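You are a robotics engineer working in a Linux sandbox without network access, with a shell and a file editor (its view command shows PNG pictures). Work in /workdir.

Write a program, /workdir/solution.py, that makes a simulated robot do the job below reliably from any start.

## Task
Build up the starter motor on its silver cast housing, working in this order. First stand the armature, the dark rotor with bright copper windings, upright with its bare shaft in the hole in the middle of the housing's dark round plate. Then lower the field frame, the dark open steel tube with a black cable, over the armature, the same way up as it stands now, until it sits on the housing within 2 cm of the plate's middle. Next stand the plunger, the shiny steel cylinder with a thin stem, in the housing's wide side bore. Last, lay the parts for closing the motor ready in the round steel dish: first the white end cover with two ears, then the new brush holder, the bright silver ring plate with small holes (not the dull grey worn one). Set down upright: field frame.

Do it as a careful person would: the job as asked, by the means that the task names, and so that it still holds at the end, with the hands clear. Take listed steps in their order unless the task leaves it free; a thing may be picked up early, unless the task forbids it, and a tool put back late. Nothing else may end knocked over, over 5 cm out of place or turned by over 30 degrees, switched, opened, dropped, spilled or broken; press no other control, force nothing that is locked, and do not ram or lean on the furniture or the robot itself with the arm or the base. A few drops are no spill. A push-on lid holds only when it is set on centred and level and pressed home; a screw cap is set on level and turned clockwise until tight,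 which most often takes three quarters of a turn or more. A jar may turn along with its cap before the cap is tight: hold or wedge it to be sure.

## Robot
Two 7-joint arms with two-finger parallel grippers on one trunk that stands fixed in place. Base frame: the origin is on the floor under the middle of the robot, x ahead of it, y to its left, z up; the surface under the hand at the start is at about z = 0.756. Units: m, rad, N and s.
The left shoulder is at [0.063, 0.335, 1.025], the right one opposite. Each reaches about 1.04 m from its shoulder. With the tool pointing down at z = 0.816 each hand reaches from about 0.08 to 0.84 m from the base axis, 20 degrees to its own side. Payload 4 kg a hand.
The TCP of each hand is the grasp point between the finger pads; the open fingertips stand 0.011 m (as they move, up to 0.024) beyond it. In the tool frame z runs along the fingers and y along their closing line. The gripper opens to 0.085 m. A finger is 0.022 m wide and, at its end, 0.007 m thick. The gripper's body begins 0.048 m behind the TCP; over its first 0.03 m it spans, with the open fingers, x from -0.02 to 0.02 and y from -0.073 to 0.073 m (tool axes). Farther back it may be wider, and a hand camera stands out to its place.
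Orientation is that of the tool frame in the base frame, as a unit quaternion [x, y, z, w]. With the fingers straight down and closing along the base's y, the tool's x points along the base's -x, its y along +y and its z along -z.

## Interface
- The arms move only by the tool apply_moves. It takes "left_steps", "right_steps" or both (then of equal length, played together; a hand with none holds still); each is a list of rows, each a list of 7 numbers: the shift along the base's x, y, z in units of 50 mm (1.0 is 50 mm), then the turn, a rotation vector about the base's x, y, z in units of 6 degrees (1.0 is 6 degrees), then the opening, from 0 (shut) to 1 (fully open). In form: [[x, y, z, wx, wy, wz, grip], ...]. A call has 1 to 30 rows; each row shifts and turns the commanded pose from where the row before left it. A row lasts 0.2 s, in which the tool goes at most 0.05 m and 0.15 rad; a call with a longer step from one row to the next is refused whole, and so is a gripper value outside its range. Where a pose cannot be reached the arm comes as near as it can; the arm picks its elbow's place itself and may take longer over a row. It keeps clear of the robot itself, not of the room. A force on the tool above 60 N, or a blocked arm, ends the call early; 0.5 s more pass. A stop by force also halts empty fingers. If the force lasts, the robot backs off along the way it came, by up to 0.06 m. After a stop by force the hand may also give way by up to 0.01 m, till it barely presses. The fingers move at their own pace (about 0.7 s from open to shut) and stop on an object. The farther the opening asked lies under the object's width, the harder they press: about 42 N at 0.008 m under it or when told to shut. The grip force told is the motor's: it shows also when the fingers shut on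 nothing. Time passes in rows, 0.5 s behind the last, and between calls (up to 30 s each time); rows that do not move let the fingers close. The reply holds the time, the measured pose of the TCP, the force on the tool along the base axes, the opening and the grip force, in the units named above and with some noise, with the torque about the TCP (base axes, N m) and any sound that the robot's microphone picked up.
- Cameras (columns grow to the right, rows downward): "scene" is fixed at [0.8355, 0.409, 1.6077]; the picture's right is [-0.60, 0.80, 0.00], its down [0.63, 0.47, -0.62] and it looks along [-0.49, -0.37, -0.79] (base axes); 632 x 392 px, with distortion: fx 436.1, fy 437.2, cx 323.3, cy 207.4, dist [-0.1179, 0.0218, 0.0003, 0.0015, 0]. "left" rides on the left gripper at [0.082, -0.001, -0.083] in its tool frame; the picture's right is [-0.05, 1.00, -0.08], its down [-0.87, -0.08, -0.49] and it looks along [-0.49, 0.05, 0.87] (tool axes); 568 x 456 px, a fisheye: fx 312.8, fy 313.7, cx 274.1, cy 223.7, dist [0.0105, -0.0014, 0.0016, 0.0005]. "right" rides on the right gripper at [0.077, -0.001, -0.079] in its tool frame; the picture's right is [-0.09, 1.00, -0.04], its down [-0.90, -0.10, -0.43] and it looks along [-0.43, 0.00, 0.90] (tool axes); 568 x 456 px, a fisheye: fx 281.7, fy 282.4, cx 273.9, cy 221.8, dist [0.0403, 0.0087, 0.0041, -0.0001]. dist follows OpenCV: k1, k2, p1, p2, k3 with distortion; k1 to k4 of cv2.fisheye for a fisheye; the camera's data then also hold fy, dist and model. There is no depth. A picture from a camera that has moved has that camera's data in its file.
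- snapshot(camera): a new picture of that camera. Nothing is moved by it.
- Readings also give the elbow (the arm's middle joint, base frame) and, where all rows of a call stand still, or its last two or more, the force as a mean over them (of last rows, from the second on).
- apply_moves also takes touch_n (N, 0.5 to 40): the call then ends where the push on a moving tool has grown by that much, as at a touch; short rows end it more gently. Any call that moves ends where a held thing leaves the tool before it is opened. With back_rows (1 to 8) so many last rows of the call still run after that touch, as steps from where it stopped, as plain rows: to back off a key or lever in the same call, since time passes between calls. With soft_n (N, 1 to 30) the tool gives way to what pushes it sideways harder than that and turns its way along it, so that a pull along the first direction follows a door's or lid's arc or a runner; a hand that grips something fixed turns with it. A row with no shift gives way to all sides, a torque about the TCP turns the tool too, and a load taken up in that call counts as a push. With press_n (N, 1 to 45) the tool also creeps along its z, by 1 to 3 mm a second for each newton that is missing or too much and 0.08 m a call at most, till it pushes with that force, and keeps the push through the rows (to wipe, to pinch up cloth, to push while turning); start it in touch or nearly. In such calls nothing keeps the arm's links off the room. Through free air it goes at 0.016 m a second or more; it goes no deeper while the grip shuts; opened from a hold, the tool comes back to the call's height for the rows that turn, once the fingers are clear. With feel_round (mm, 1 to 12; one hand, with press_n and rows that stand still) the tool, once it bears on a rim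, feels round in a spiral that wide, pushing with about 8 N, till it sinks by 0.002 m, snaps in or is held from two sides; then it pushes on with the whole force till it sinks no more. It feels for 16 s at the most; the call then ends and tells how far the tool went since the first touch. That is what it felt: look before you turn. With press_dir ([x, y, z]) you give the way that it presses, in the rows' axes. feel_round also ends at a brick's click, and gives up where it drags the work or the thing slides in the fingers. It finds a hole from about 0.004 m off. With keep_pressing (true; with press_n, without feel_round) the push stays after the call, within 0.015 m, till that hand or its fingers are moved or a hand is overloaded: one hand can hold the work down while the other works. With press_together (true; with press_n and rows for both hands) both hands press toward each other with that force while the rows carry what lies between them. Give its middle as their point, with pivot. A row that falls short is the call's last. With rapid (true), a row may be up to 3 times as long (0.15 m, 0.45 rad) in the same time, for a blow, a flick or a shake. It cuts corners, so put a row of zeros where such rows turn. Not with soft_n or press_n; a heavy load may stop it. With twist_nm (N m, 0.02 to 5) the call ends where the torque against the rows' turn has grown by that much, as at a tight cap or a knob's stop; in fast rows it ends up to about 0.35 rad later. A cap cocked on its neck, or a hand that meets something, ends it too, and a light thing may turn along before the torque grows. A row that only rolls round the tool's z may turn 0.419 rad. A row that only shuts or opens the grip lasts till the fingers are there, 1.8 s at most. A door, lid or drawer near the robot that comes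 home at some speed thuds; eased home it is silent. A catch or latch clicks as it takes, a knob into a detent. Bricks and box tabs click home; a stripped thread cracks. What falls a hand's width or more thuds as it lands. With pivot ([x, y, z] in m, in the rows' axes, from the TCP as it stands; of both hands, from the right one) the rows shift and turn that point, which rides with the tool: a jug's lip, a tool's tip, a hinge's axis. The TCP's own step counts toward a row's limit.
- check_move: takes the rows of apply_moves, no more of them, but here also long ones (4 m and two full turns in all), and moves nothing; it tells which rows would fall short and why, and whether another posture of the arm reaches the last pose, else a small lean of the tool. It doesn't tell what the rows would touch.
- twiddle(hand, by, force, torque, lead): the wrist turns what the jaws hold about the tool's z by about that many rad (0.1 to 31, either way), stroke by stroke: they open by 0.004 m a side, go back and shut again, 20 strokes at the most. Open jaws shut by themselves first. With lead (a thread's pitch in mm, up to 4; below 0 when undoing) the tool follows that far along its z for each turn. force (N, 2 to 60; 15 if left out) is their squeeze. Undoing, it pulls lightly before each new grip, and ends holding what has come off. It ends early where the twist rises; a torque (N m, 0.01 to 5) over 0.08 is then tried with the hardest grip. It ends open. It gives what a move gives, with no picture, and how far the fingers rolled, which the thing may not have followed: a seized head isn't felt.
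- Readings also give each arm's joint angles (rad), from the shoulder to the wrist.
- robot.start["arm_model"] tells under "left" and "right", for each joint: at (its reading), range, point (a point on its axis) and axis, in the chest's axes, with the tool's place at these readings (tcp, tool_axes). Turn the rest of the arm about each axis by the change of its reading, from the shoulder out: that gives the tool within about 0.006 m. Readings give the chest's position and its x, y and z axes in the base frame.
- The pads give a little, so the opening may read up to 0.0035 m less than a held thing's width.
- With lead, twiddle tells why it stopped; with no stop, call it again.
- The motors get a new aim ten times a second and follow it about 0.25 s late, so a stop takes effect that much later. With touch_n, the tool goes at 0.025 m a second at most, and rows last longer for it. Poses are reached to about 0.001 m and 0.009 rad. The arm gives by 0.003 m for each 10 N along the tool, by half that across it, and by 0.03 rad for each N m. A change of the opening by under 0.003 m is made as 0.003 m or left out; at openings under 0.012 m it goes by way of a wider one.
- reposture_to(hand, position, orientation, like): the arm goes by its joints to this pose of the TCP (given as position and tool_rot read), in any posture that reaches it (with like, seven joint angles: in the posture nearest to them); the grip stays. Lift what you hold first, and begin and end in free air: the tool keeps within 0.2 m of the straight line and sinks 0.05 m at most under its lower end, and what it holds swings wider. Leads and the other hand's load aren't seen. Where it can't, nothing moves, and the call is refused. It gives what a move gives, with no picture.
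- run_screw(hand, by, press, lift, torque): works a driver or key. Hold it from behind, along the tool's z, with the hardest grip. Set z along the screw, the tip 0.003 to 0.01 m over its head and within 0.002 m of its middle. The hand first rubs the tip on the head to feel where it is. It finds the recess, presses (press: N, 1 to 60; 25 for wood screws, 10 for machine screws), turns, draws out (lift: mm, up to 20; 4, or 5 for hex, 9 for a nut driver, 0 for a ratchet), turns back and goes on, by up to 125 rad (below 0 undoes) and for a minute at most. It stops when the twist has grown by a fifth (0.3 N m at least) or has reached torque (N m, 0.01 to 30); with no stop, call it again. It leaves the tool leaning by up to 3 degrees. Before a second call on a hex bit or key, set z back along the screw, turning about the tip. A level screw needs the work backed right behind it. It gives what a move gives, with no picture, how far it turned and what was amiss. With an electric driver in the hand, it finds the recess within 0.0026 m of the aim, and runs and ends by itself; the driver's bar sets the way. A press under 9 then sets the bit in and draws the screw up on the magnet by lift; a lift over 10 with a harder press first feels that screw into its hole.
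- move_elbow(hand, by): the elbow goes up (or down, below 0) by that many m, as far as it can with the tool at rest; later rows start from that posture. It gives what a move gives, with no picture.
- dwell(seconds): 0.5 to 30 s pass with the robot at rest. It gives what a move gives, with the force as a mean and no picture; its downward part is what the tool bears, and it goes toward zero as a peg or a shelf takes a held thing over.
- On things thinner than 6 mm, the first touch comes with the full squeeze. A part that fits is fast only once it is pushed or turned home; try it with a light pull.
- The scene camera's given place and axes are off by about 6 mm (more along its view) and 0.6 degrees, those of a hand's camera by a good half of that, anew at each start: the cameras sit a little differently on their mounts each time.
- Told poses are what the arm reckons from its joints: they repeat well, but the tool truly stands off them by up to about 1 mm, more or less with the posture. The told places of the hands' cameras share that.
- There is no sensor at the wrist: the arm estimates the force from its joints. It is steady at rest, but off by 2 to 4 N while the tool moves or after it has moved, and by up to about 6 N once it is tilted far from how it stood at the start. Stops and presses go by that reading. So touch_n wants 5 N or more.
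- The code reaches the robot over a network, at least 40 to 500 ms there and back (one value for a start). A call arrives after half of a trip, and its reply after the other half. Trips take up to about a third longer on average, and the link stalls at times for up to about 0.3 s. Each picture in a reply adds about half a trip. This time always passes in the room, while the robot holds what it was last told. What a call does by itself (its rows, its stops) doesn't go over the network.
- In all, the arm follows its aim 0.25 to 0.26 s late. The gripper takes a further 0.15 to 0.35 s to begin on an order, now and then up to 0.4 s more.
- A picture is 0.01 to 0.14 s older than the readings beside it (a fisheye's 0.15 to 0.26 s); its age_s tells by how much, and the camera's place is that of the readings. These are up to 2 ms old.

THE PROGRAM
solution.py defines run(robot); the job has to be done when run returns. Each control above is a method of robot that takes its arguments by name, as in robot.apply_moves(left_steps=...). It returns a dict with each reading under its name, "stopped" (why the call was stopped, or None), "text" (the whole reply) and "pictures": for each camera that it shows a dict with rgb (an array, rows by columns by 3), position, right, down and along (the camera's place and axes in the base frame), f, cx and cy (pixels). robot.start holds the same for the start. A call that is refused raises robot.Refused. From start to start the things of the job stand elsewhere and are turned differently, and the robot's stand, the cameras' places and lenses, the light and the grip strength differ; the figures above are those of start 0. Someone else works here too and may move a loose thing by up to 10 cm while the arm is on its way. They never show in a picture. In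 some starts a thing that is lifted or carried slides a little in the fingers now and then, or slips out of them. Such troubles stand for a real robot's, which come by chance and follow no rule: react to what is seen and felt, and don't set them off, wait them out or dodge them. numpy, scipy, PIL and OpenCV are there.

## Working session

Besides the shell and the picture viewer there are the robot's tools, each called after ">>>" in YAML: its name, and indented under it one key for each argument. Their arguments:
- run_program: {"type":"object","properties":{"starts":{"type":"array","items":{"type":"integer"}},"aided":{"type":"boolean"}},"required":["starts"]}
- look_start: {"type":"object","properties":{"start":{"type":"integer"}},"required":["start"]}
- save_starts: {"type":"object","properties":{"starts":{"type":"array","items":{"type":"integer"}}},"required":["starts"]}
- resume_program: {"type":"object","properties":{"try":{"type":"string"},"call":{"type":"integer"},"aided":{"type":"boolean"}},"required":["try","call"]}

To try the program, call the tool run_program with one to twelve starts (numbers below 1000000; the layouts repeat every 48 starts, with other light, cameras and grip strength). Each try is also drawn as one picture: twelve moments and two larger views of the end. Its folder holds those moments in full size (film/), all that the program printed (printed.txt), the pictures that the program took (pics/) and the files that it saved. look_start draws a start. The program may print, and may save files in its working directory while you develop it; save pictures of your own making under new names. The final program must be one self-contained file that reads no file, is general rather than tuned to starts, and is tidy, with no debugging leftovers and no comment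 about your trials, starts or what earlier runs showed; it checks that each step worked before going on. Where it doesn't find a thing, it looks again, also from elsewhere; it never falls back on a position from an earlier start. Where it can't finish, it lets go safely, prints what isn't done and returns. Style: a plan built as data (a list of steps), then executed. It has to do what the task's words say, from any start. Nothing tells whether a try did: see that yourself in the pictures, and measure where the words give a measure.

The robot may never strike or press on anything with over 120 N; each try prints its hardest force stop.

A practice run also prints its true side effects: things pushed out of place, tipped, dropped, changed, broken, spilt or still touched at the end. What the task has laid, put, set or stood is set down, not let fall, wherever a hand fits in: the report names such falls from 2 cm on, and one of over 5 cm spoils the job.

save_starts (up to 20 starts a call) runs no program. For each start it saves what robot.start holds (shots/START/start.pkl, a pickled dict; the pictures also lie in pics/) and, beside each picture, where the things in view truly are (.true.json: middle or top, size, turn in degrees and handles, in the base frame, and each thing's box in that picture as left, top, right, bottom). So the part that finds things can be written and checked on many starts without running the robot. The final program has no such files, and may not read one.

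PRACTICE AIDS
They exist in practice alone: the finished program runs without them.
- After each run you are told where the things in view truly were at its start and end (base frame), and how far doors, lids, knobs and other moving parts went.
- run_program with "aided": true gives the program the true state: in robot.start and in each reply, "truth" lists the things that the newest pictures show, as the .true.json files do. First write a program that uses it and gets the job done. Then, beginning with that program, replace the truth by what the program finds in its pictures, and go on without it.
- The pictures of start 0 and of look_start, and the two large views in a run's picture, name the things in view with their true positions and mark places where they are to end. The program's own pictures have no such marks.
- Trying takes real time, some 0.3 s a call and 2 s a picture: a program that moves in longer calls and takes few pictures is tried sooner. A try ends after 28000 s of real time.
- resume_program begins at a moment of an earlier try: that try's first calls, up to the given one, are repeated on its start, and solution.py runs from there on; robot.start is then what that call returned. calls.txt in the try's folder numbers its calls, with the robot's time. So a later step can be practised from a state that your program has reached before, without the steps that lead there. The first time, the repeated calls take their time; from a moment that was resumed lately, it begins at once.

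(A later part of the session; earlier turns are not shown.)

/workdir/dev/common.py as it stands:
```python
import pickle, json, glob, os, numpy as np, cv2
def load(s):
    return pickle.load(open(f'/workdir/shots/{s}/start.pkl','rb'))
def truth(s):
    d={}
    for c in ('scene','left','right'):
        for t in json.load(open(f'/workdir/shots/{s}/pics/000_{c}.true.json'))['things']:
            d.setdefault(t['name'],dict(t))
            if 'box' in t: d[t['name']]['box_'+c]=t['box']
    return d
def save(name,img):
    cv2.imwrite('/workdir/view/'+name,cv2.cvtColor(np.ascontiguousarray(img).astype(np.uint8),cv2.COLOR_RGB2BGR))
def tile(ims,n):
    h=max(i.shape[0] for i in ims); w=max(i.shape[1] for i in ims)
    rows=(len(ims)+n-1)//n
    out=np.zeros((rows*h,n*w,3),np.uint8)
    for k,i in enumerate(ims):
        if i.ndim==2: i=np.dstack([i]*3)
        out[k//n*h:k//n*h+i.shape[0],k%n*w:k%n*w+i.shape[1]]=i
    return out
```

View /workdir/view/a.png

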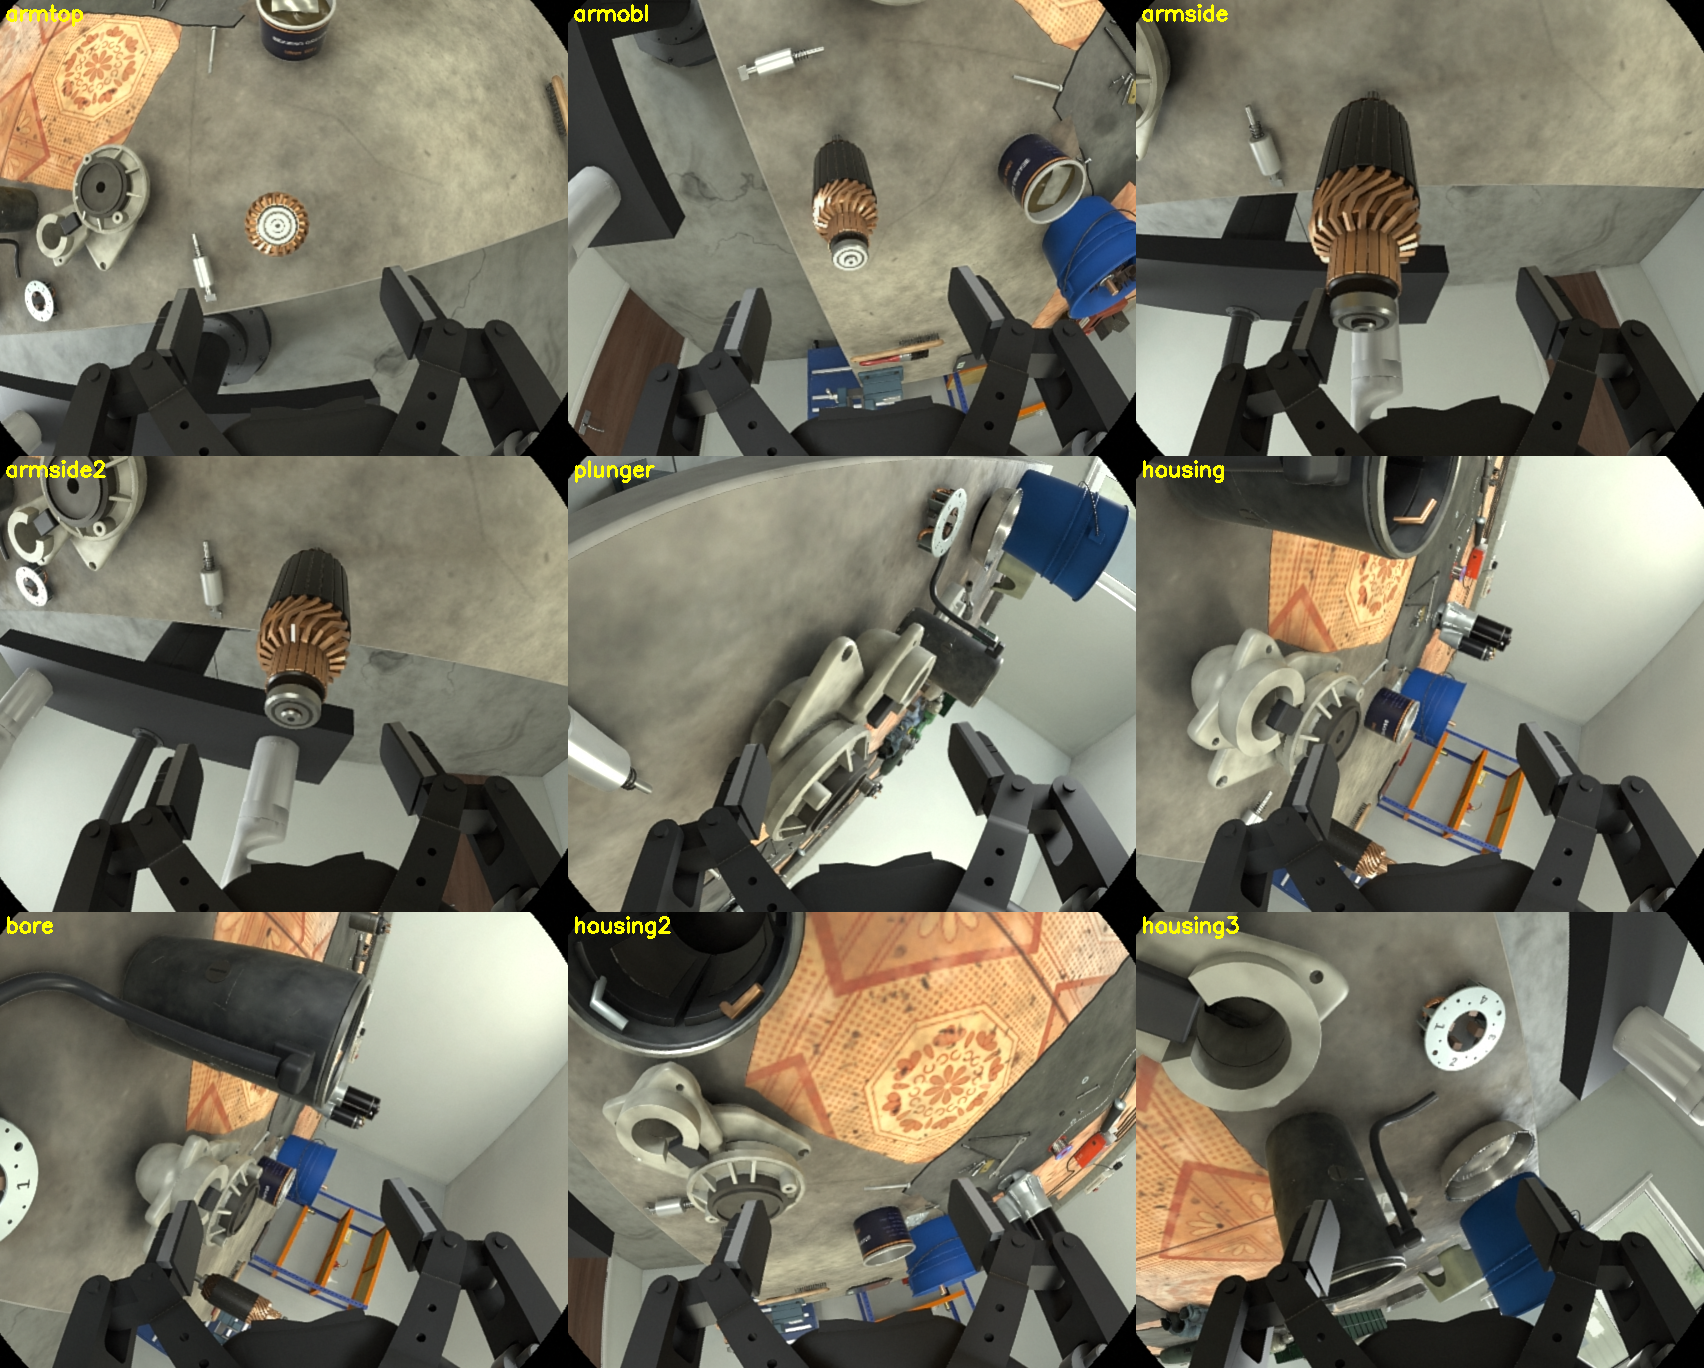

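View /workdir/view/b.png

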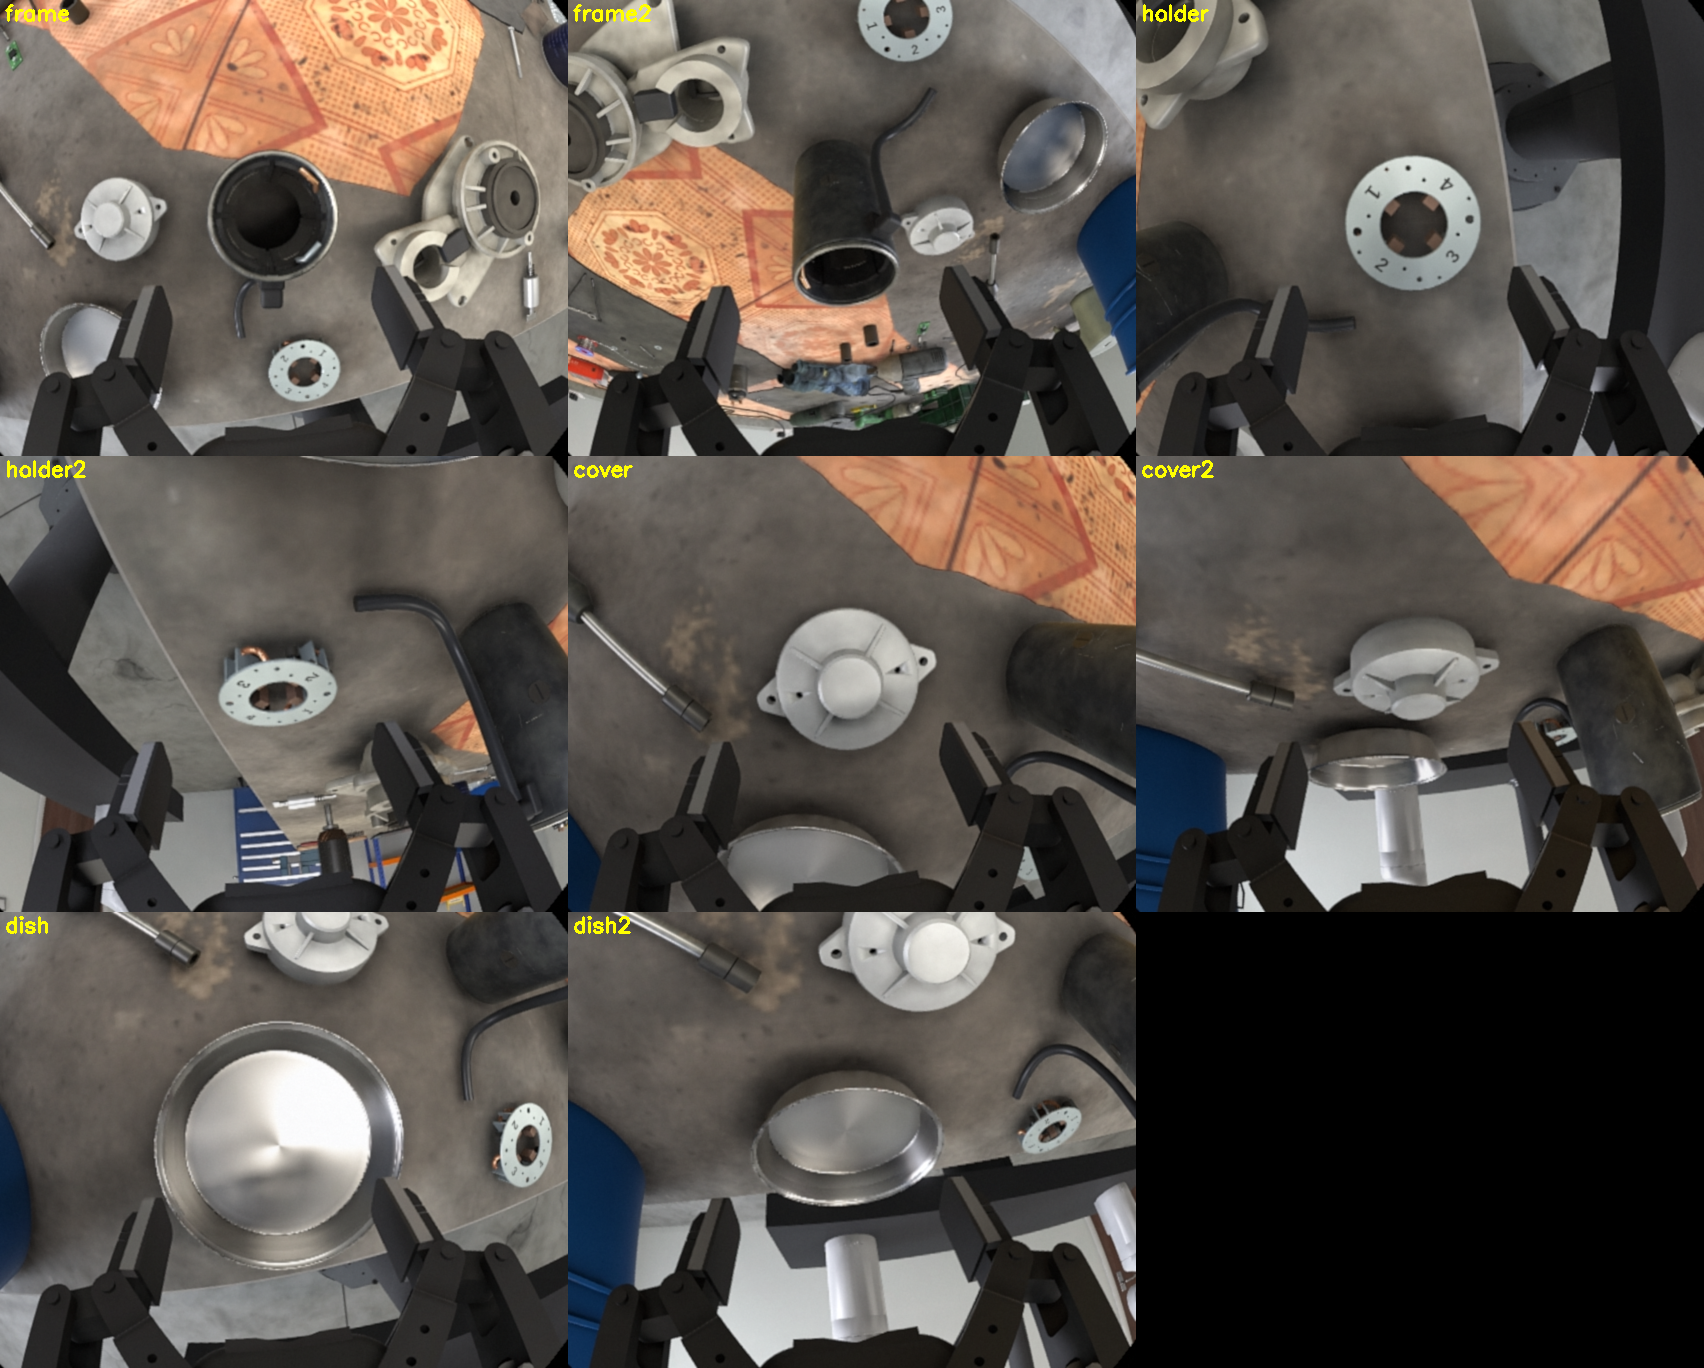

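```bash
cd /workdir/dev; python3 -c "
from common import *
from scipy.spatial.transform import Rotation as Rot
np.set_printoptions(precision=3,suppress=True,linewidth=170)
for n in ('left','right'):
    A=[]
    for s in range(60):
        st=load(s); c=st['pictures'][n]; p=np.array(st[n+'_position']); R=Rot.from_quat(st[n+'_tool_rot']).as_matrix()
        A.append([*p,*st[n+'_tool_rot'],st[n+'_joint angles'][6],*(R.T@(c['position']-p)),*(R.T@c['along']),c['f'],*c['rgb'].shape[:2]])
    A=np.array(A);print(n);print(A.min(0));print(A.max(0))
for n in ['armature','field frame seat','field frame','solenoid plunger','end cover','brush holder','screw dish']:
    A=np.array([[*(t.get('centre') or t['top']),t['yaw'],t.get('tilt',0),*t['size']] for t in [truth(s)[n] for s in range(60)]])
    print(n,A.min(0),A.max(0))
A=[]
for s in range(60):
    t=truth(s)
    if 'plunger bore' in t:
        d=np.subtract(t['plunger bore']['top'],t['field frame seat']['top']); A.append([np.hypot(*d[:2]),np.degrees(np.arctan2(d[1],d[0]))-t['plunger bore']['yaw']])
print(np.mean(A,0),np.std(A,0))
import itertools
P=lambda t:np.array((t.get('centre') or t['top'])[:2])
N=['armature','field frame seat','field frame','solenoid plunger','end cover','brush holder','screw dish']
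for a,b in itertools.combinations(N,2):
    d=[np.linalg.norm(P(truth(s)[a])-P(truth(s)[b])) for s in range(48)]
    if min(d)<.2: print(a,b,round(min(d),3),np.argmin(d))
print(sorted(round(truth(s)['brush holder']['centre'][1],2) for s in range(48)))
"
```

```text
left
[  0.339   0.072   1.058  -0.002   1.     -0.002  -0.001   2.244   0.074  -0.006  -0.087  -0.508  -0.069   0.861 279.4   456.    568.   ]
[  0.494   0.288   1.172   0.001   1.      0.002   0.002   2.882   0.085   0.006  -0.08   -0.353   0.068   0.935 319.9   456.    568.   ]
right
[  0.272  -0.608   1.04   -0.002   1.     -0.002  -0.001  -2.398   0.074  -0.006  -0.086  -0.507  -0.069   0.86  269.4   456.    568.   ]
[  0.485  -0.049   1.172   0.003   1.      0.001   0.001   2.754   0.086   0.006  -0.079  -0.358   0.073   0.933 315.1   456.    568.   ]
armature [   0.402   -0.58     0.857 -174.       0.       0.058    0.058    0.211] [  0.628  -0.2     0.875 177.      0.      0.058   0.058   0.211]
field frame seat [  0.516  -0.22    0.833 -97.      0.      0.084   0.084] [  0.625  -0.025   0.851 -83.      0.      0.084   0.084]
field frame [   0.474    0.037    0.819 -179.       0.       0.095    0.077    0.135] [  0.661   0.251   0.837 177.      0.      0.095   0.077   0.135]
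solenoid plunger [  0.374  -0.3     0.763 -95.     90.      0.023   0.023   0.1  ] [  0.498  -0.131   0.781 -82.     90.      0.023   0.023   0.1  ]
end cover [   0.398    0.187    0.77  -178.       0.       0.11     0.084    0.038] [  0.89    0.513   0.788 175.      1.      0.11    0.084   0.038]
brush holder [   0.365   -0.16     0.761 -168.       0.       0.075    0.075    0.019] [  0.539   0.238   0.779 180.      0.      0.075   0.075   0.019]
screw dish [   0.348    0.196    0.765 -180.       0.       0.094    0.094] [  0.577   0.49    0.783 178.      0.      0.094   0.094]
[  0.115 202.191] [0.   0.33]
armature field frame seat 0.163 5
armature solenoid plunger 0.067 40
field frame seat solenoid plunger 0.163 8
field frame seat brush holder 0.158 20
field frame end cover 0.124 21
field frame brush holder 0.099 16
field frame screw dish 0.134 3
solenoid plunger brush holder 0.107 20
end cover brush holder 0.122 9
end cover screw dish 0.142 25
brush holder screw dish 0.136 30
[-0.16, -0.14, -0.06, 0.0, 0.0, 0.03, 0.03, 0.03, 0.03, 0.03, 0.04, 0.04, 0.04, 0.05, 0.07, 0.07, 0.07, 0.07, 0.07, 0.08, 0.08, 0.08, 0.08, 0.08, 0.09, 0.09, 0.1, 0.1, 0.11, 0.11, 0.12, 0.12, 0.12, 0.12, 0.13, 0.13, 0.14, 0.14, 0.14, 0.14, 0.16, 0.17, 0.17, 0.17, 0.17, 0.19, 0.19, 0.24]
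```

```bash
cd /workdir/dev; cat > p1_core.py <<'EOF'
"""Builds up the starter motor on its housing and lays the closing parts in the dish."""
from dataclasses import dataclass, field
from itertools import combinations

import cv2
import numpy as np
from scipy import ndimage
from scipy.optimize import least_squares
from scipy.sparse import coo_matrix
from scipy.sparse.csgraph import connected_components
from scipy.spatial.transform import Rotation

MM = 0.001
UP = np.array([0.0, 0.0, 1.0])


class Trouble(Exception):
    """A step did not go as it should."""


# ---------------------------------------------------------------- geometry

def unit(v):
    v = np.asarray(v, float)
    return v / np.maximum(np.linalg.norm(v, axis=-1, keepdims=True), 1e-12)


def length(v):
    return float(np.linalg.norm(v))


def wrap(degrees):
    return (degrees + 180.0) % 360.0 - 180.0


def bearing(v):
    return float(np.degrees(np.arctan2(v[1], v[0])))


def heading(degrees):
    return np.array([np.cos(np.radians(degrees)), np.sin(np.radians(degrees)), 0.0])


def angle_between(a, b):
    return float(np.degrees(np.arctan2(length(np.cross(a, b)), np.dot(a, b))))


def turn(axis, degrees):
    return Rotation.from_rotvec(unit(axis) * degrees, degrees=True).as_matrix()


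def swing(a, b):
    """The smallest rotation that takes direction a to direction b."""
    axis = np.cross(a, b)
    if length(axis) < 1e-9:
        axis = np.cross(a, [0.6, 0.8, 0.0])
    return turn(axis, angle_between(a, b))


def attitude(yaw, pitch=0.0):
    """Tool axes: fingers down, camera side towards yaw; a pitch above 0 lowers the camera."""
    return turn(UP, yaw) @ turn([0, 1, 0], pitch) @ np.diag([1.0, -1.0, -1.0])


@dataclass
class Pose:
    at: np.ndarray
    axes: np.ndarray = field(default_factory=lambda: np.eye(3))

    def __matmul__(self, other):
        return Pose(self.at + self.axes @ other.at, self.axes @ other.axes)

    def __call__(self, points):
        return np.asarray(points) @ self.axes.T + self.at

    @property
    def z(self):
        return self.axes[:, 2]

    def inverse(self):
        return Pose(-self.axes.T @ self.at, self.axes.T)

    def shifted(self, by):
        return Pose(self.at + by, self.axes)

    def at_height(self, z):
        return Pose(np.array([self.at[0], self.at[1], z]), self.axes)

    def along(self, distance):
        return self.at + distance * self.z


def small_motion(six):
    return Pose(np.array(six[:3], float), Rotation.from_rotvec(six[3:6]).as_matrix())


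# ---------------------------------------------------------------- cameras

class View:
    """One picture, with the pose and the lens of its camera."""

    def __init__(self, picture, correction=None):
        self.rgb = np.ascontiguousarray(picture["rgb"], np.uint8)
        axes = np.column_stack([picture["right"], picture["down"], picture["along"]])
        self.told = Pose(np.array(picture["position"], float), Rotation.from_matrix(axes).as_matrix())
        self.pose = self.told @ correction if correction else self.told
        self.focal = np.array([picture["f"], picture.get("fy", picture["f"])])
        self.middle = np.array([picture["cx"], picture["cy"]])
        self.dist = np.array(picture.get("dist", np.zeros(5)), float)
        self.fisheye = picture.get("model") == "fisheye"

    def project(self, points):
        x, y, z = np.moveaxis((points - self.pose.at) @ self.pose.axes, -1, 0)
        k = self.dist
        if self.fisheye:
            r = np.maximum(np.hypot(x, y), 1e-9)
            t = np.minimum(np.arctan2(r, z), 1.6)
            s = t * t
            gain = t * (1 + s * (k[0] + s * (k[1] + s * (k[2] + s * k[3])))) / r
            u, v = x * gain, y * gain
        else:
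            z = np.maximum(z, 0.7 * np.hypot(x, y) + 1e-9)
            x, y = x / z, y / z
            s = x * x + y * y
            gain = 1 + s * (k[0] + s * (k[1] + s * k[4]))
            u = x * gain + 2 * k[2] * x * y + k[3] * (s + 2 * x * x)
            v = y * gain + 2 * k[3] * x * y + k[2] * (s + 2 * y * y)
        return np.stack([u, v], -1) * self.focal + self.middle

    def rays(self, pixels):
        """Directions through pixels of a hand's fisheye, in the camera's own axes."""
        uv = (pixels - self.middle) / self.focal
        bent = np.linalg.norm(uv, axis=-1, keepdims=True)
        k, t = self.dist, bent
        for _ in range(12):
            s = t * t
            t = bent / (1 + s * (k[0] + s * (k[1] + s * (k[2] + s * k[3]))))
        return np.concatenate([unit(uv) * np.sin(t), np.cos(t)], -1)


def feature_tracks(views):
    """Spots seen in three views or more: for each sighting its view, its spot and its ray."""
    sift = cv2.SIFT_create(1500, contrastThreshold=0.012, enable_precise_upscale=True)
    found = [sift.detectAndCompute(cv2.cvtColor(v.rgb, cv2.COLOR_RGB2GRAY), None) for v in views]
    rays = [v.rays(np.array([k.pt for k in keys])) for v, (keys, _) in zip(views, found)]
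    first = np.cumsum([0] + [len(r) for r in rays])
    links = []
    for a, b in combinations(range(len(views)), 2):
        matches = cv2.BFMatcher().knnMatch(found[a][1], found[b][1], k=2)
        pairs = [(m.queryIdx, m.trainIdx) for m, n in matches if m.distance < 0.75 * n.distance]
        i, j = np.array(pairs, int).reshape(-1, 2).T
        ray_a, ray_b = rays[a][i] @ views[a].told.axes.T, rays[b][j] @ views[b].told.axes.T
        base = views[b].told.at - views[a].told.at
        meet = np.abs(np.sum(unit(np.cross(base, ray_a)) * ray_b, 1)) < 0.06
        meet &= (ray_a - ray_b) @ base > 0
        links.append(np.column_stack([first[a] + i[meet], first[b] + j[meet]]))
    links = np.vstack(links)
    graph = coo_matrix((np.ones(len(links)), tuple(links.T)), shape=(first[-1], first[-1]))
    spot = connected_components(graph, directed=False)[1]
    view = np.repeat(np.arange(len(views)), np.diff(first))
    once = np.unique(spot * len(views) + view, return_index=True)[1]
    once = once[np.bincount(spot[once])[spot[once]] >= 3]
    return view[once], np.unique(spot[once], return_inverse=True)[1], np.vstack(rays)[once]


def calibrate(views):
    """How a hand's camera truly sits against its told pose, and the spots that showed it."""
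    view, spot, ray = feature_tracks(views)
    told_at = np.array([v.told.at for v in views])
    told_axes = np.array([v.told.axes for v in views])

    def triangulate(six):
        change = small_motion(six)
        eye = (told_at + told_axes @ change.at)[view]
        sight = np.einsum("nij,nj->ni", (told_axes @ change.axes)[view], ray)
        across = np.eye(3) - sight[:, :, None] * sight[:, None, :]
        left = np.tile(1e-9 * np.eye(3), (spot.max() + 1, 1, 1))
        right = np.zeros((spot.max() + 1, 3, 1))
        np.add.at(left, spot, across)
        np.add.at(right, spot, across @ eye[:, :, None])
        points = np.linalg.solve(left, right)[:, :, 0]
        return points, (unit(points[spot] - eye) - sight) * views[0].focal[0]

    usual = np.array([0.003] * 3 + [0.006] * 3)
    six = np.zeros(6)
    for limit in (3.0, 1.2, 0.8):
        if len(spot) < 60:
            raise Trouble("a hand's camera shows too little to be calibrated")
        six = least_squares(lambda s: np.append(triangulate(s)[1], 0.2 * s / usual), six,
                            loss="cauchy", f_scale=limit / 3, x_scale=usual).x
        miss = np.linalg.norm(triangulate(six)[1], axis=1)
        keep = ~np.isin(spot, spot[miss > limit])
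        view, ray, spot = view[keep], ray[keep], np.unique(spot[keep], return_inverse=True)[1]
    return small_motion(six), triangulate(six)[0]


# ---------------------------------------------------------------- arms

class Hand:
    """One arm with its gripper and its camera."""

    OPEN = 0.085
    ROW_TIME = 0.2

    def __init__(self, robot, side, readings):
        self.robot, self.side, self.readings = robot, side, readings
        chest = Pose(np.array(readings["chest position"]), np.array(readings["chest axes"]).T)
        self.shoulder = chest(readings["arm_model"][side]["point"][1])
        self.mount = self.pose.inverse() @ View(readings["pictures"][side]).told
        self.correction = Pose(np.zeros(3))
        self.opening = self.OPEN

    def read(self, name):
        return np.array(self.readings[f"{self.side}_{name}"], float)

    @property
    def pose(self):
        return Pose(self.read("position"), Rotation.from_quat(self.read("tool_rot")).as_matrix())

    @property
    def width(self):
        return float(self.read("gripper_width"))

    def look(self):
        return View(self.robot.snapshot(camera=self.side)["pictures"][self.side], self.correction)

    def aiming(self, target, axes, distance):
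        """The tool pose at which the camera has target in the middle of its picture."""
        return Pose(target - axes @ self.mount.along(distance), axes)

    def outward(self, point):
        """The yaw at which the wrist is in the middle of its range over point."""
        return bearing(point - self.shoulder)

    def coordinates(self, pose):
        """Position, lean and yaw, such that going straight between two keeps the wrist in range."""
        lean = swing(-UP, pose.z)
        outward = self.outward(pose.along(-0.15))
        yaw = outward + wrap(bearing((lean.T @ pose.axes)[:, 0]) - outward)
        return np.concatenate([pose.at, Rotation.from_matrix(lean).as_rotvec(degrees=True), [yaw]])

    def rows(self, poses, step, turn_step, eased=True):
        rows, last = [], self.pose
        for goal in poses:
            start = self.coordinates(last)
            way = self.coordinates(goal) - start
            count = max(length(way[:3]) / step, length(way[3:]) / turn_step)
            paces = np.ones(max(int(np.ceil(count)), 1))
            if eased and count > 0.4:
                paces = np.concatenate([[0.5], paces[1:], [0.5]])
            for share in np.cumsum(paces) / paces.sum():
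                c = start + share * way
                here = Pose(c[:3], Rotation.from_rotvec(c[3:6], degrees=True).as_matrix() @ attitude(c[6]))
                spin = Rotation.from_matrix(here.axes @ last.axes.T).as_rotvec(degrees=True)
                rows.append([*((here.at - last.at) / 0.05).tolist(), *(spin / 6).tolist(), self.opening / self.OPEN])
                last = here
        return rows

    def still(self, count):
        return [[0.0] * 6 + [self.opening / self.OPEN]] * count

    def play(self, rows, **options):
        for first in range(0, len(rows), 30):
            reply = self.robot.apply_moves(**{f"{self.side}_steps": rows[first:first + 30]}, **options)
            self.readings.update(reply)
            if reply["stopped"]:
                return reply["stopped"]
        return None

    def reaches(self, *poses):
        step = 0.04
        while len(rows := self.rows(poses, step, 300 * step, eased=False)) > 30:
            step *= 1.3
        try:
            reply = self.robot.check_move(**{f"{self.side}_steps": rows})
        except self.robot.Refused:
            return False
        return f"{self.side} hand would fall short" not in reply

    def move(self, *poses, speed=0.2, **options):
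        rows = self.rows(poses, speed * self.ROW_TIME, min(8.0, 3.0 + 40 * speed))
        return self.play(rows + self.still(2), **options)

    def set_opening(self, width):
        self.opening = float(np.clip(width, 0.0, self.OPEN))
        self.play(self.still(4))

EOF
cat > explore2.py <<'EOF'

import pickle
def run(robot):
    np.set_printoptions(precision=2,suppress=True,linewidth=200)
    T={t['name']:t for t in robot.start['truth']}
    rd=dict(robot.start)
    H={n:Hand(robot,n,rd) for n in ('left','right')}
    z0=T['armature']['foot_top_z'][0]
    shots=[]
    def look(n,tag,tgt,yaw,pitch,d,via=None,low=0):
        h=H[n];P=h.aiming(np.array(tgt),attitude(yaw,pitch),d)
        P=P.at_height(max(P.at[2],low))
        path=[h.pose.at_height(max(via,h.pose.at[2])),P.at_height(max(via,P.at[2])),P] if via else [P]
        if not h.reaches(*path): print('unreachable',tag,yaw,pitch);return
        s=h.move(*path)
        print(tag,yaw,pitch,s,(h.pose.at-P.at)*1000,Rotation.from_matrix(h.pose.axes@P.axes.T).as_rotvec(degrees=True))
        shots.append((tag,n,dict(robot.snapshot(camera=n)['pictures'][n]),h.pose.at,h.pose.axes))
    c=lambda n,z:np.array([*T[n].get('centre',T[n].get('top'))[:2],z0+z])
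    print(robot.check_move(right_steps=[[1,0,0,0,0,0,1]])['text'])
    H['left'].move(Pose(np.array([.4,.4,1.15]),attitude(-120)))
    for yaw,pitch in [(150,0),(110,-25),(70,10),(30,-25),(-10,5),(-50,-25),(-90,10),(-120,-15)]:
        look('right','cal',c('drive housing',.04),yaw,pitch,.33,low=z0+.26)
    look('right','armside',c('armature',.08),-100,55,.27,1.08)
    look('right','armside',c('armature',.15),-100,60,.2)
    look('right','armside',c('armature',.12),-140,45,.27)
    look('right','armtop',c('armature',.211),-60,-25,.15,1.08)
    look('right','armtop',c('armature',.2),0,0,.15)
    look('right','housing',c('field frame seat',.08),0,-25,.16,1.03)
    look('right','bore',c('field frame seat',.08)+.115*heading(T['field frame seat']['yaw']+202.2),0,-25,.16,.95)
    look('right','housing',c('drive housing',.06),0,15,.22,.95)
    look('right','plunger',c('solenoid plunger',.01),0,15,.17,.95)
    look('right','plunger',c('solenoid plunger',.01),0,-5,.15)
    look('right','plunger',c('solenoid plunger',.01),180,-25,.145,1.03)
    look('right','plunger',c('solenoid plunger',.01),110,15,.17,1.03)
    look('right','housing',c('drive housing',.06),180,40,.2,1.03)
    H['right'].move(H['right'].pose.at_height(1.1),Pose(np.array([.35,-.45,1.15]),attitude(60)))
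    for yaw,pitch in [(150,0),(110,-25),(70,10),(30,-25),(-10,5),(-50,-25),(-90,10),(-120,-15)]:
        look('left','cal',c('drive housing',.04)+[0,.1,0],-yaw,pitch,.33,low=z0+.26)
    look('left','frame',c('field frame',.135),60,-28,.15,1.05)
    look('left','frame',c('field frame',.135),0,0,.16)
    look('left','cover',c('end cover',.03),0,-25,.15,1.0)
    look('left','cover',c('end cover',.03),60,35,.18,1.0)
    look('left','holder',c('brush holder',.015),-130,-25,.15,1.0)
    look('left','holder',c('brush holder',.015),-130,35,.19)
    look('left','dish',c('screw dish',.02),-120,-25,.2,1.0)
    look('left','dish',c('screw dish',.02),-100,30,.22,1.0)
    pickle.dump(shots,open('shots.pkl','wb'))
EOF
cat p1_core.py explore2.py > ../solution.py
```

```text
(no output)
```

>>> run_program:
  starts: [0]
  aided: true

```text
start 0: the program ran to its end; ended at 147 s after 112 calls; force stops 0; side effects: none; picture: runs/006_start0/film.png
truly, at the start (base frame, m): armature middle [0.485, -0.312, 0.861], turned -4.0 degrees; housing bearing bore top [0.553, -0.092, 0.796], turned -84.0 degrees; field frame middle [0.545, 0.143, 0.823], turned -160.0 degrees; field frame seat top [0.553, -0.092, 0.838], turned -84.0 degrees; solenoid plunger middle [0.431, -0.201, 0.767], turned -83.0 degrees; end cover middle [0.563, 0.299, 0.775], turned 100.0 degrees; screw dish top [0.408, 0.341, 0.77], turned -44.0 degrees; brush holder middle [0.388, 0.121, 0.765], turned -43.0 degrees; field lead middle [0.484, 0.164, 0.797]; drive housing middle [0.53, -0.048, 0.799], turned -84.0 degrees; number two carbon brush middle [0.402, 0.136, 0.764], slid to -0.0 (shut 0.0, open 0.007); steel parts dish middle [0.408, 0.341, 0.777], turned -44.0 degrees
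truly, at the end (base frame, m): armature middle [0.485, -0.312, 0.861], turned -4.0 degrees; housing bearing bore top [0.553, -0.092, 0.796], turned -84.0 degrees; field frame middle [0.545, 0.143, 0.823], turned -160.0 degrees; field frame seat top [0.553, -0.092, 0.838], turned -84.0 degrees; solenoid plunger middle [0.431, -0.201, 0.767], turned -83.0 degrees; end cover middle [0.563, 0.299, 0.775], turned 100.0 degrees; screw dish top [0.408, 0.341, 0.77], turned -44.0 degrees; brush holder middle [0.388, 0.121, 0.765], turned -43.0 degrees; steel parts dish middle [0.408, 0.341, 0.777], turned -44.0 degrees; field lead middle [0.484, 0.164, 0.797]; drive housing middle [0.53, -0.048, 0.799], turned -84.0 degrees; nut driver middle [0.619, 0.473, 0.771], turned -133.0 degrees; empty pail middle [0.394, 0.666, 0.881], turned 162.0 degrees; empty pail handle middle [0.317, 0.691, 0.912], turned to -0.0 degrees (shut 0.0, open 236.0)
truly, parts that move: number two carbon brush slides from 0 (shut) to 7 (open) mm: -0 at the start, -0 to -0 on the way, -0 at the end; empty pail handle turns from 0 (shut) to 236 (open) degrees: -0 at the start, -0 to -0 on the way, -0 at the end; shift lever turns from 0 (shut) to 25 (open) degrees: -0 at the start, -0 to -0 on the way, -0 at the end; number one carbon brush slides from 0 (shut) to 7 (open) mm: -0 at the start, -0 to -0 on the way, -0 at the end; number four carbon brush slides from 0 (shut) to 7 (open) mm: -0 at the start, -0 to -0 on the way, -0 at the end; number three carbon brush slides from 0 (shut) to 7 (open) mm: -0 at the start, -0 to -0 on the way, -0 at the end
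every row is in reach
cal 150 0 None [ 0.2  -0.34 -0.1 ] [ 0.11 -0.03 -0.02]
cal 110 -25 None [-0.    0.5  -0.15] [0.03 0.03 0.18]
unreachable cal 70 10
cal 30 -25 None [0.42 0.14 0.15] [ 0.11  0.18 -0.18]
cal -10 5 None [-0.13  0.05 -1.2 ] [-0.31  0.09  0.02]
cal -50 -25 None [-0.51 -0.32  1.45] [ 0.23 -0.33  0.27]
cal -90 10 None [ 0.04  0.18 -0.1 ] [-0.02  0.07  0.09]
cal -120 -15 None [-0.51 -0.12 -0.27] [0.07 0.18 0.04]
armside -100 55 None [ 0.87 -0.25 -0.13] [ 0.13 -0.03  0.2 ]
armside -100 60 None [ 0.23 -0.1   0.4 ] [ 0.06  0.17 -0.2 ]
armside -140 45 None [-0.31 -0.07 -0.79] [-0.11 -0.09  0.06]
armtop -60 -25 None [ 0.49 -0.62 -0.16] [-0.09 -0.03 -0.12]
armtop 0 0 None [-0.36  0.06  0.45] [ 0.23 -0.23  0.  ]
housing 0 -25 None [-0.68 -0.5  -0.66] [-0.11  0.51 -0.02]
bore 0 -25 None [ 0.36 -0.05 -0.16] [-0.14 -0.18  0.09]
housing 0 15 None [-0.1   0.03  0.66] [-0.24 -0.07 -0.08]
plunger 0 15 None [ 0.1  -0.36 -0.14] [ 0.11  0.06 -0.01]
plunger 0 -5 None [-0.08  0.06 -0.18] [ 0.23 -0.04 -0.1 ]
plunger 180 -25 None [1.44 0.86 0.24] [ 0.14 -0.04  0.09]
plunger 110 15 None [-0.74  0.13 -0.64] [-0.03  0.01  0.05]
housing 180 40 None [ 0.53 -0.05 -0.17] [ 0.25  0.38 -0.03]
cal -150 0 None [-0.43 -0.25 -0.6 ] [-0.22 -0.06  0.13]
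cal -110 -25 None [ 0.28 -0.31  0.6 ] [-0.09  0.27 -0.32]
unreachable cal -70 10
cal -30 -25 None [ 0.36 -0.14 -0.2 ] [ 0.12 -0.03 -0.01]
cal 10 5 None [-0.07 -0.17 -0.5 ] [-0.03  0.18  0.22]
cal 50 -25 None [-0.11 -0.    0.5 ] [ 0.07 -0.19 -0.2 ]
cal 90 10 None [ 0.26 -0.26  0.2 ] [-0.15 -0.11 -0.32]
cal 120 -15 None [-0.61 -0.26 -0.9 ] [-0.2   0.09  0.38]
frame 60 -28 None [-0.25  0.8  -0.11] [0.17 0.12 0.21]
frame 0 0 None [ 0.66 -0.6   0.63] [-0.23 -0.11  0.  ]
cover 0 -25 None [-0.19  0.07 -0.68] [-0.06 -0.18 -0.25]
cover 60 35 None [-0.73 -0.76  0.08] [ 0.05  0.22 -0.06]
holder -130 -25 None [ 0.71 -0.96 -0.08] [0.28 0.13 0.13]
holder -130 35 None [0.98 0.23 0.6 ] [-0.11  0.04 -0.16]
dish -120 -25 None [-0.47  0.68 -0.06] [ 0.15 -0.27 -0.17]
dish -100 30 None [-0.24 -0.62  0.15] [-0.31  0.03  0.26]
```

```bash
cd /workdir/dev; cat > t1.py <<'EOF'
from common import *
from p1_core import *
import time
np.set_printoptions(precision=2,suppress=True,linewidth=200)
S=pickle.load(open('../runs/006_start0/shots.pkl','rb'))
C={}
for n in ('right','left'):
    V=[View(s[2]) for s in S if s[1]==n and s[0]=='cal']
    for sub in (V,V[::2],V[1::2],[View(s[2]) for s in S if s[1]==n]):
        t=time.time();c,pts=calibrate(sub)
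        z=pts[:,2];z=z[(abs(z-.756)<.02)&(np.hypot(pts[:,0]-.55,pts[:,1])<.35)]
        print(n,len(sub),c.at*1000,Rotation.from_matrix(c.axes).as_rotvec(degrees=True),len(pts),len(z),np.percentile(z,[10,25,50,75,90])*1000,round(time.time()-t,1))
    C[n]=c
pickle.dump(C,open('c6.pkl','wb'))
ims=[]
for k,s in enumerate(S):
    if s[0]=='cal':continue
    im=s[2]['rgb'][60:390,110:440].copy(); cv2.putText(im,f'{k} {s[0]}',(5,20),0,.6,(255,255,0),2); ims.append(im)
save('a.png',tile(ims,6))
EOF
python3 t1.py
```

```text
right 7 [-1.1  -1.8  13.27] [ 0.05 -0.17  0.64] 760 662 [759.31 760.03 760.47 760.97 761.85] 0.8
right 4 [-0.72 -1.79  2.22] [ 0.06 -0.24  0.87] 367 327 [758.69 759.2  759.76 760.34 761.39] 0.3
right 3 [-0.88 -1.78 24.34] [ 0.02 -0.17  0.8 ] 91 90 [761.77 762.1  762.38 762.63 762.87] 0.2
right 20 [ -2.33  -1.99 -11.81] [ 0.05 -0.03  0.2 ] 1058 892 [756.62 757.07 757.41 757.74 758.43] 3.3
left 7 [-1.96 -2.68  3.87] [-0.14  0.2  -0.13] 789 683 [755.85 756.41 756.8  757.23 757.77] 0.8
left 4 [-0.99 -2.15 20.14] [-0.08  0.07  0.31] 360 324 [757.4  757.95 758.36 758.83 759.4 ] 0.3
left 3 [-2.01 -3.78  8.93] [-0.2   0.22 -0.27] 54 54 [755.3  755.5  755.89 756.28 756.53] 0.2
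left 15 [-1.95 -2.89  0.29] [-0.17  0.19 -0.04] 1008 862 [755.48 755.97 756.38 756.75 757.3 ] 1.9
```

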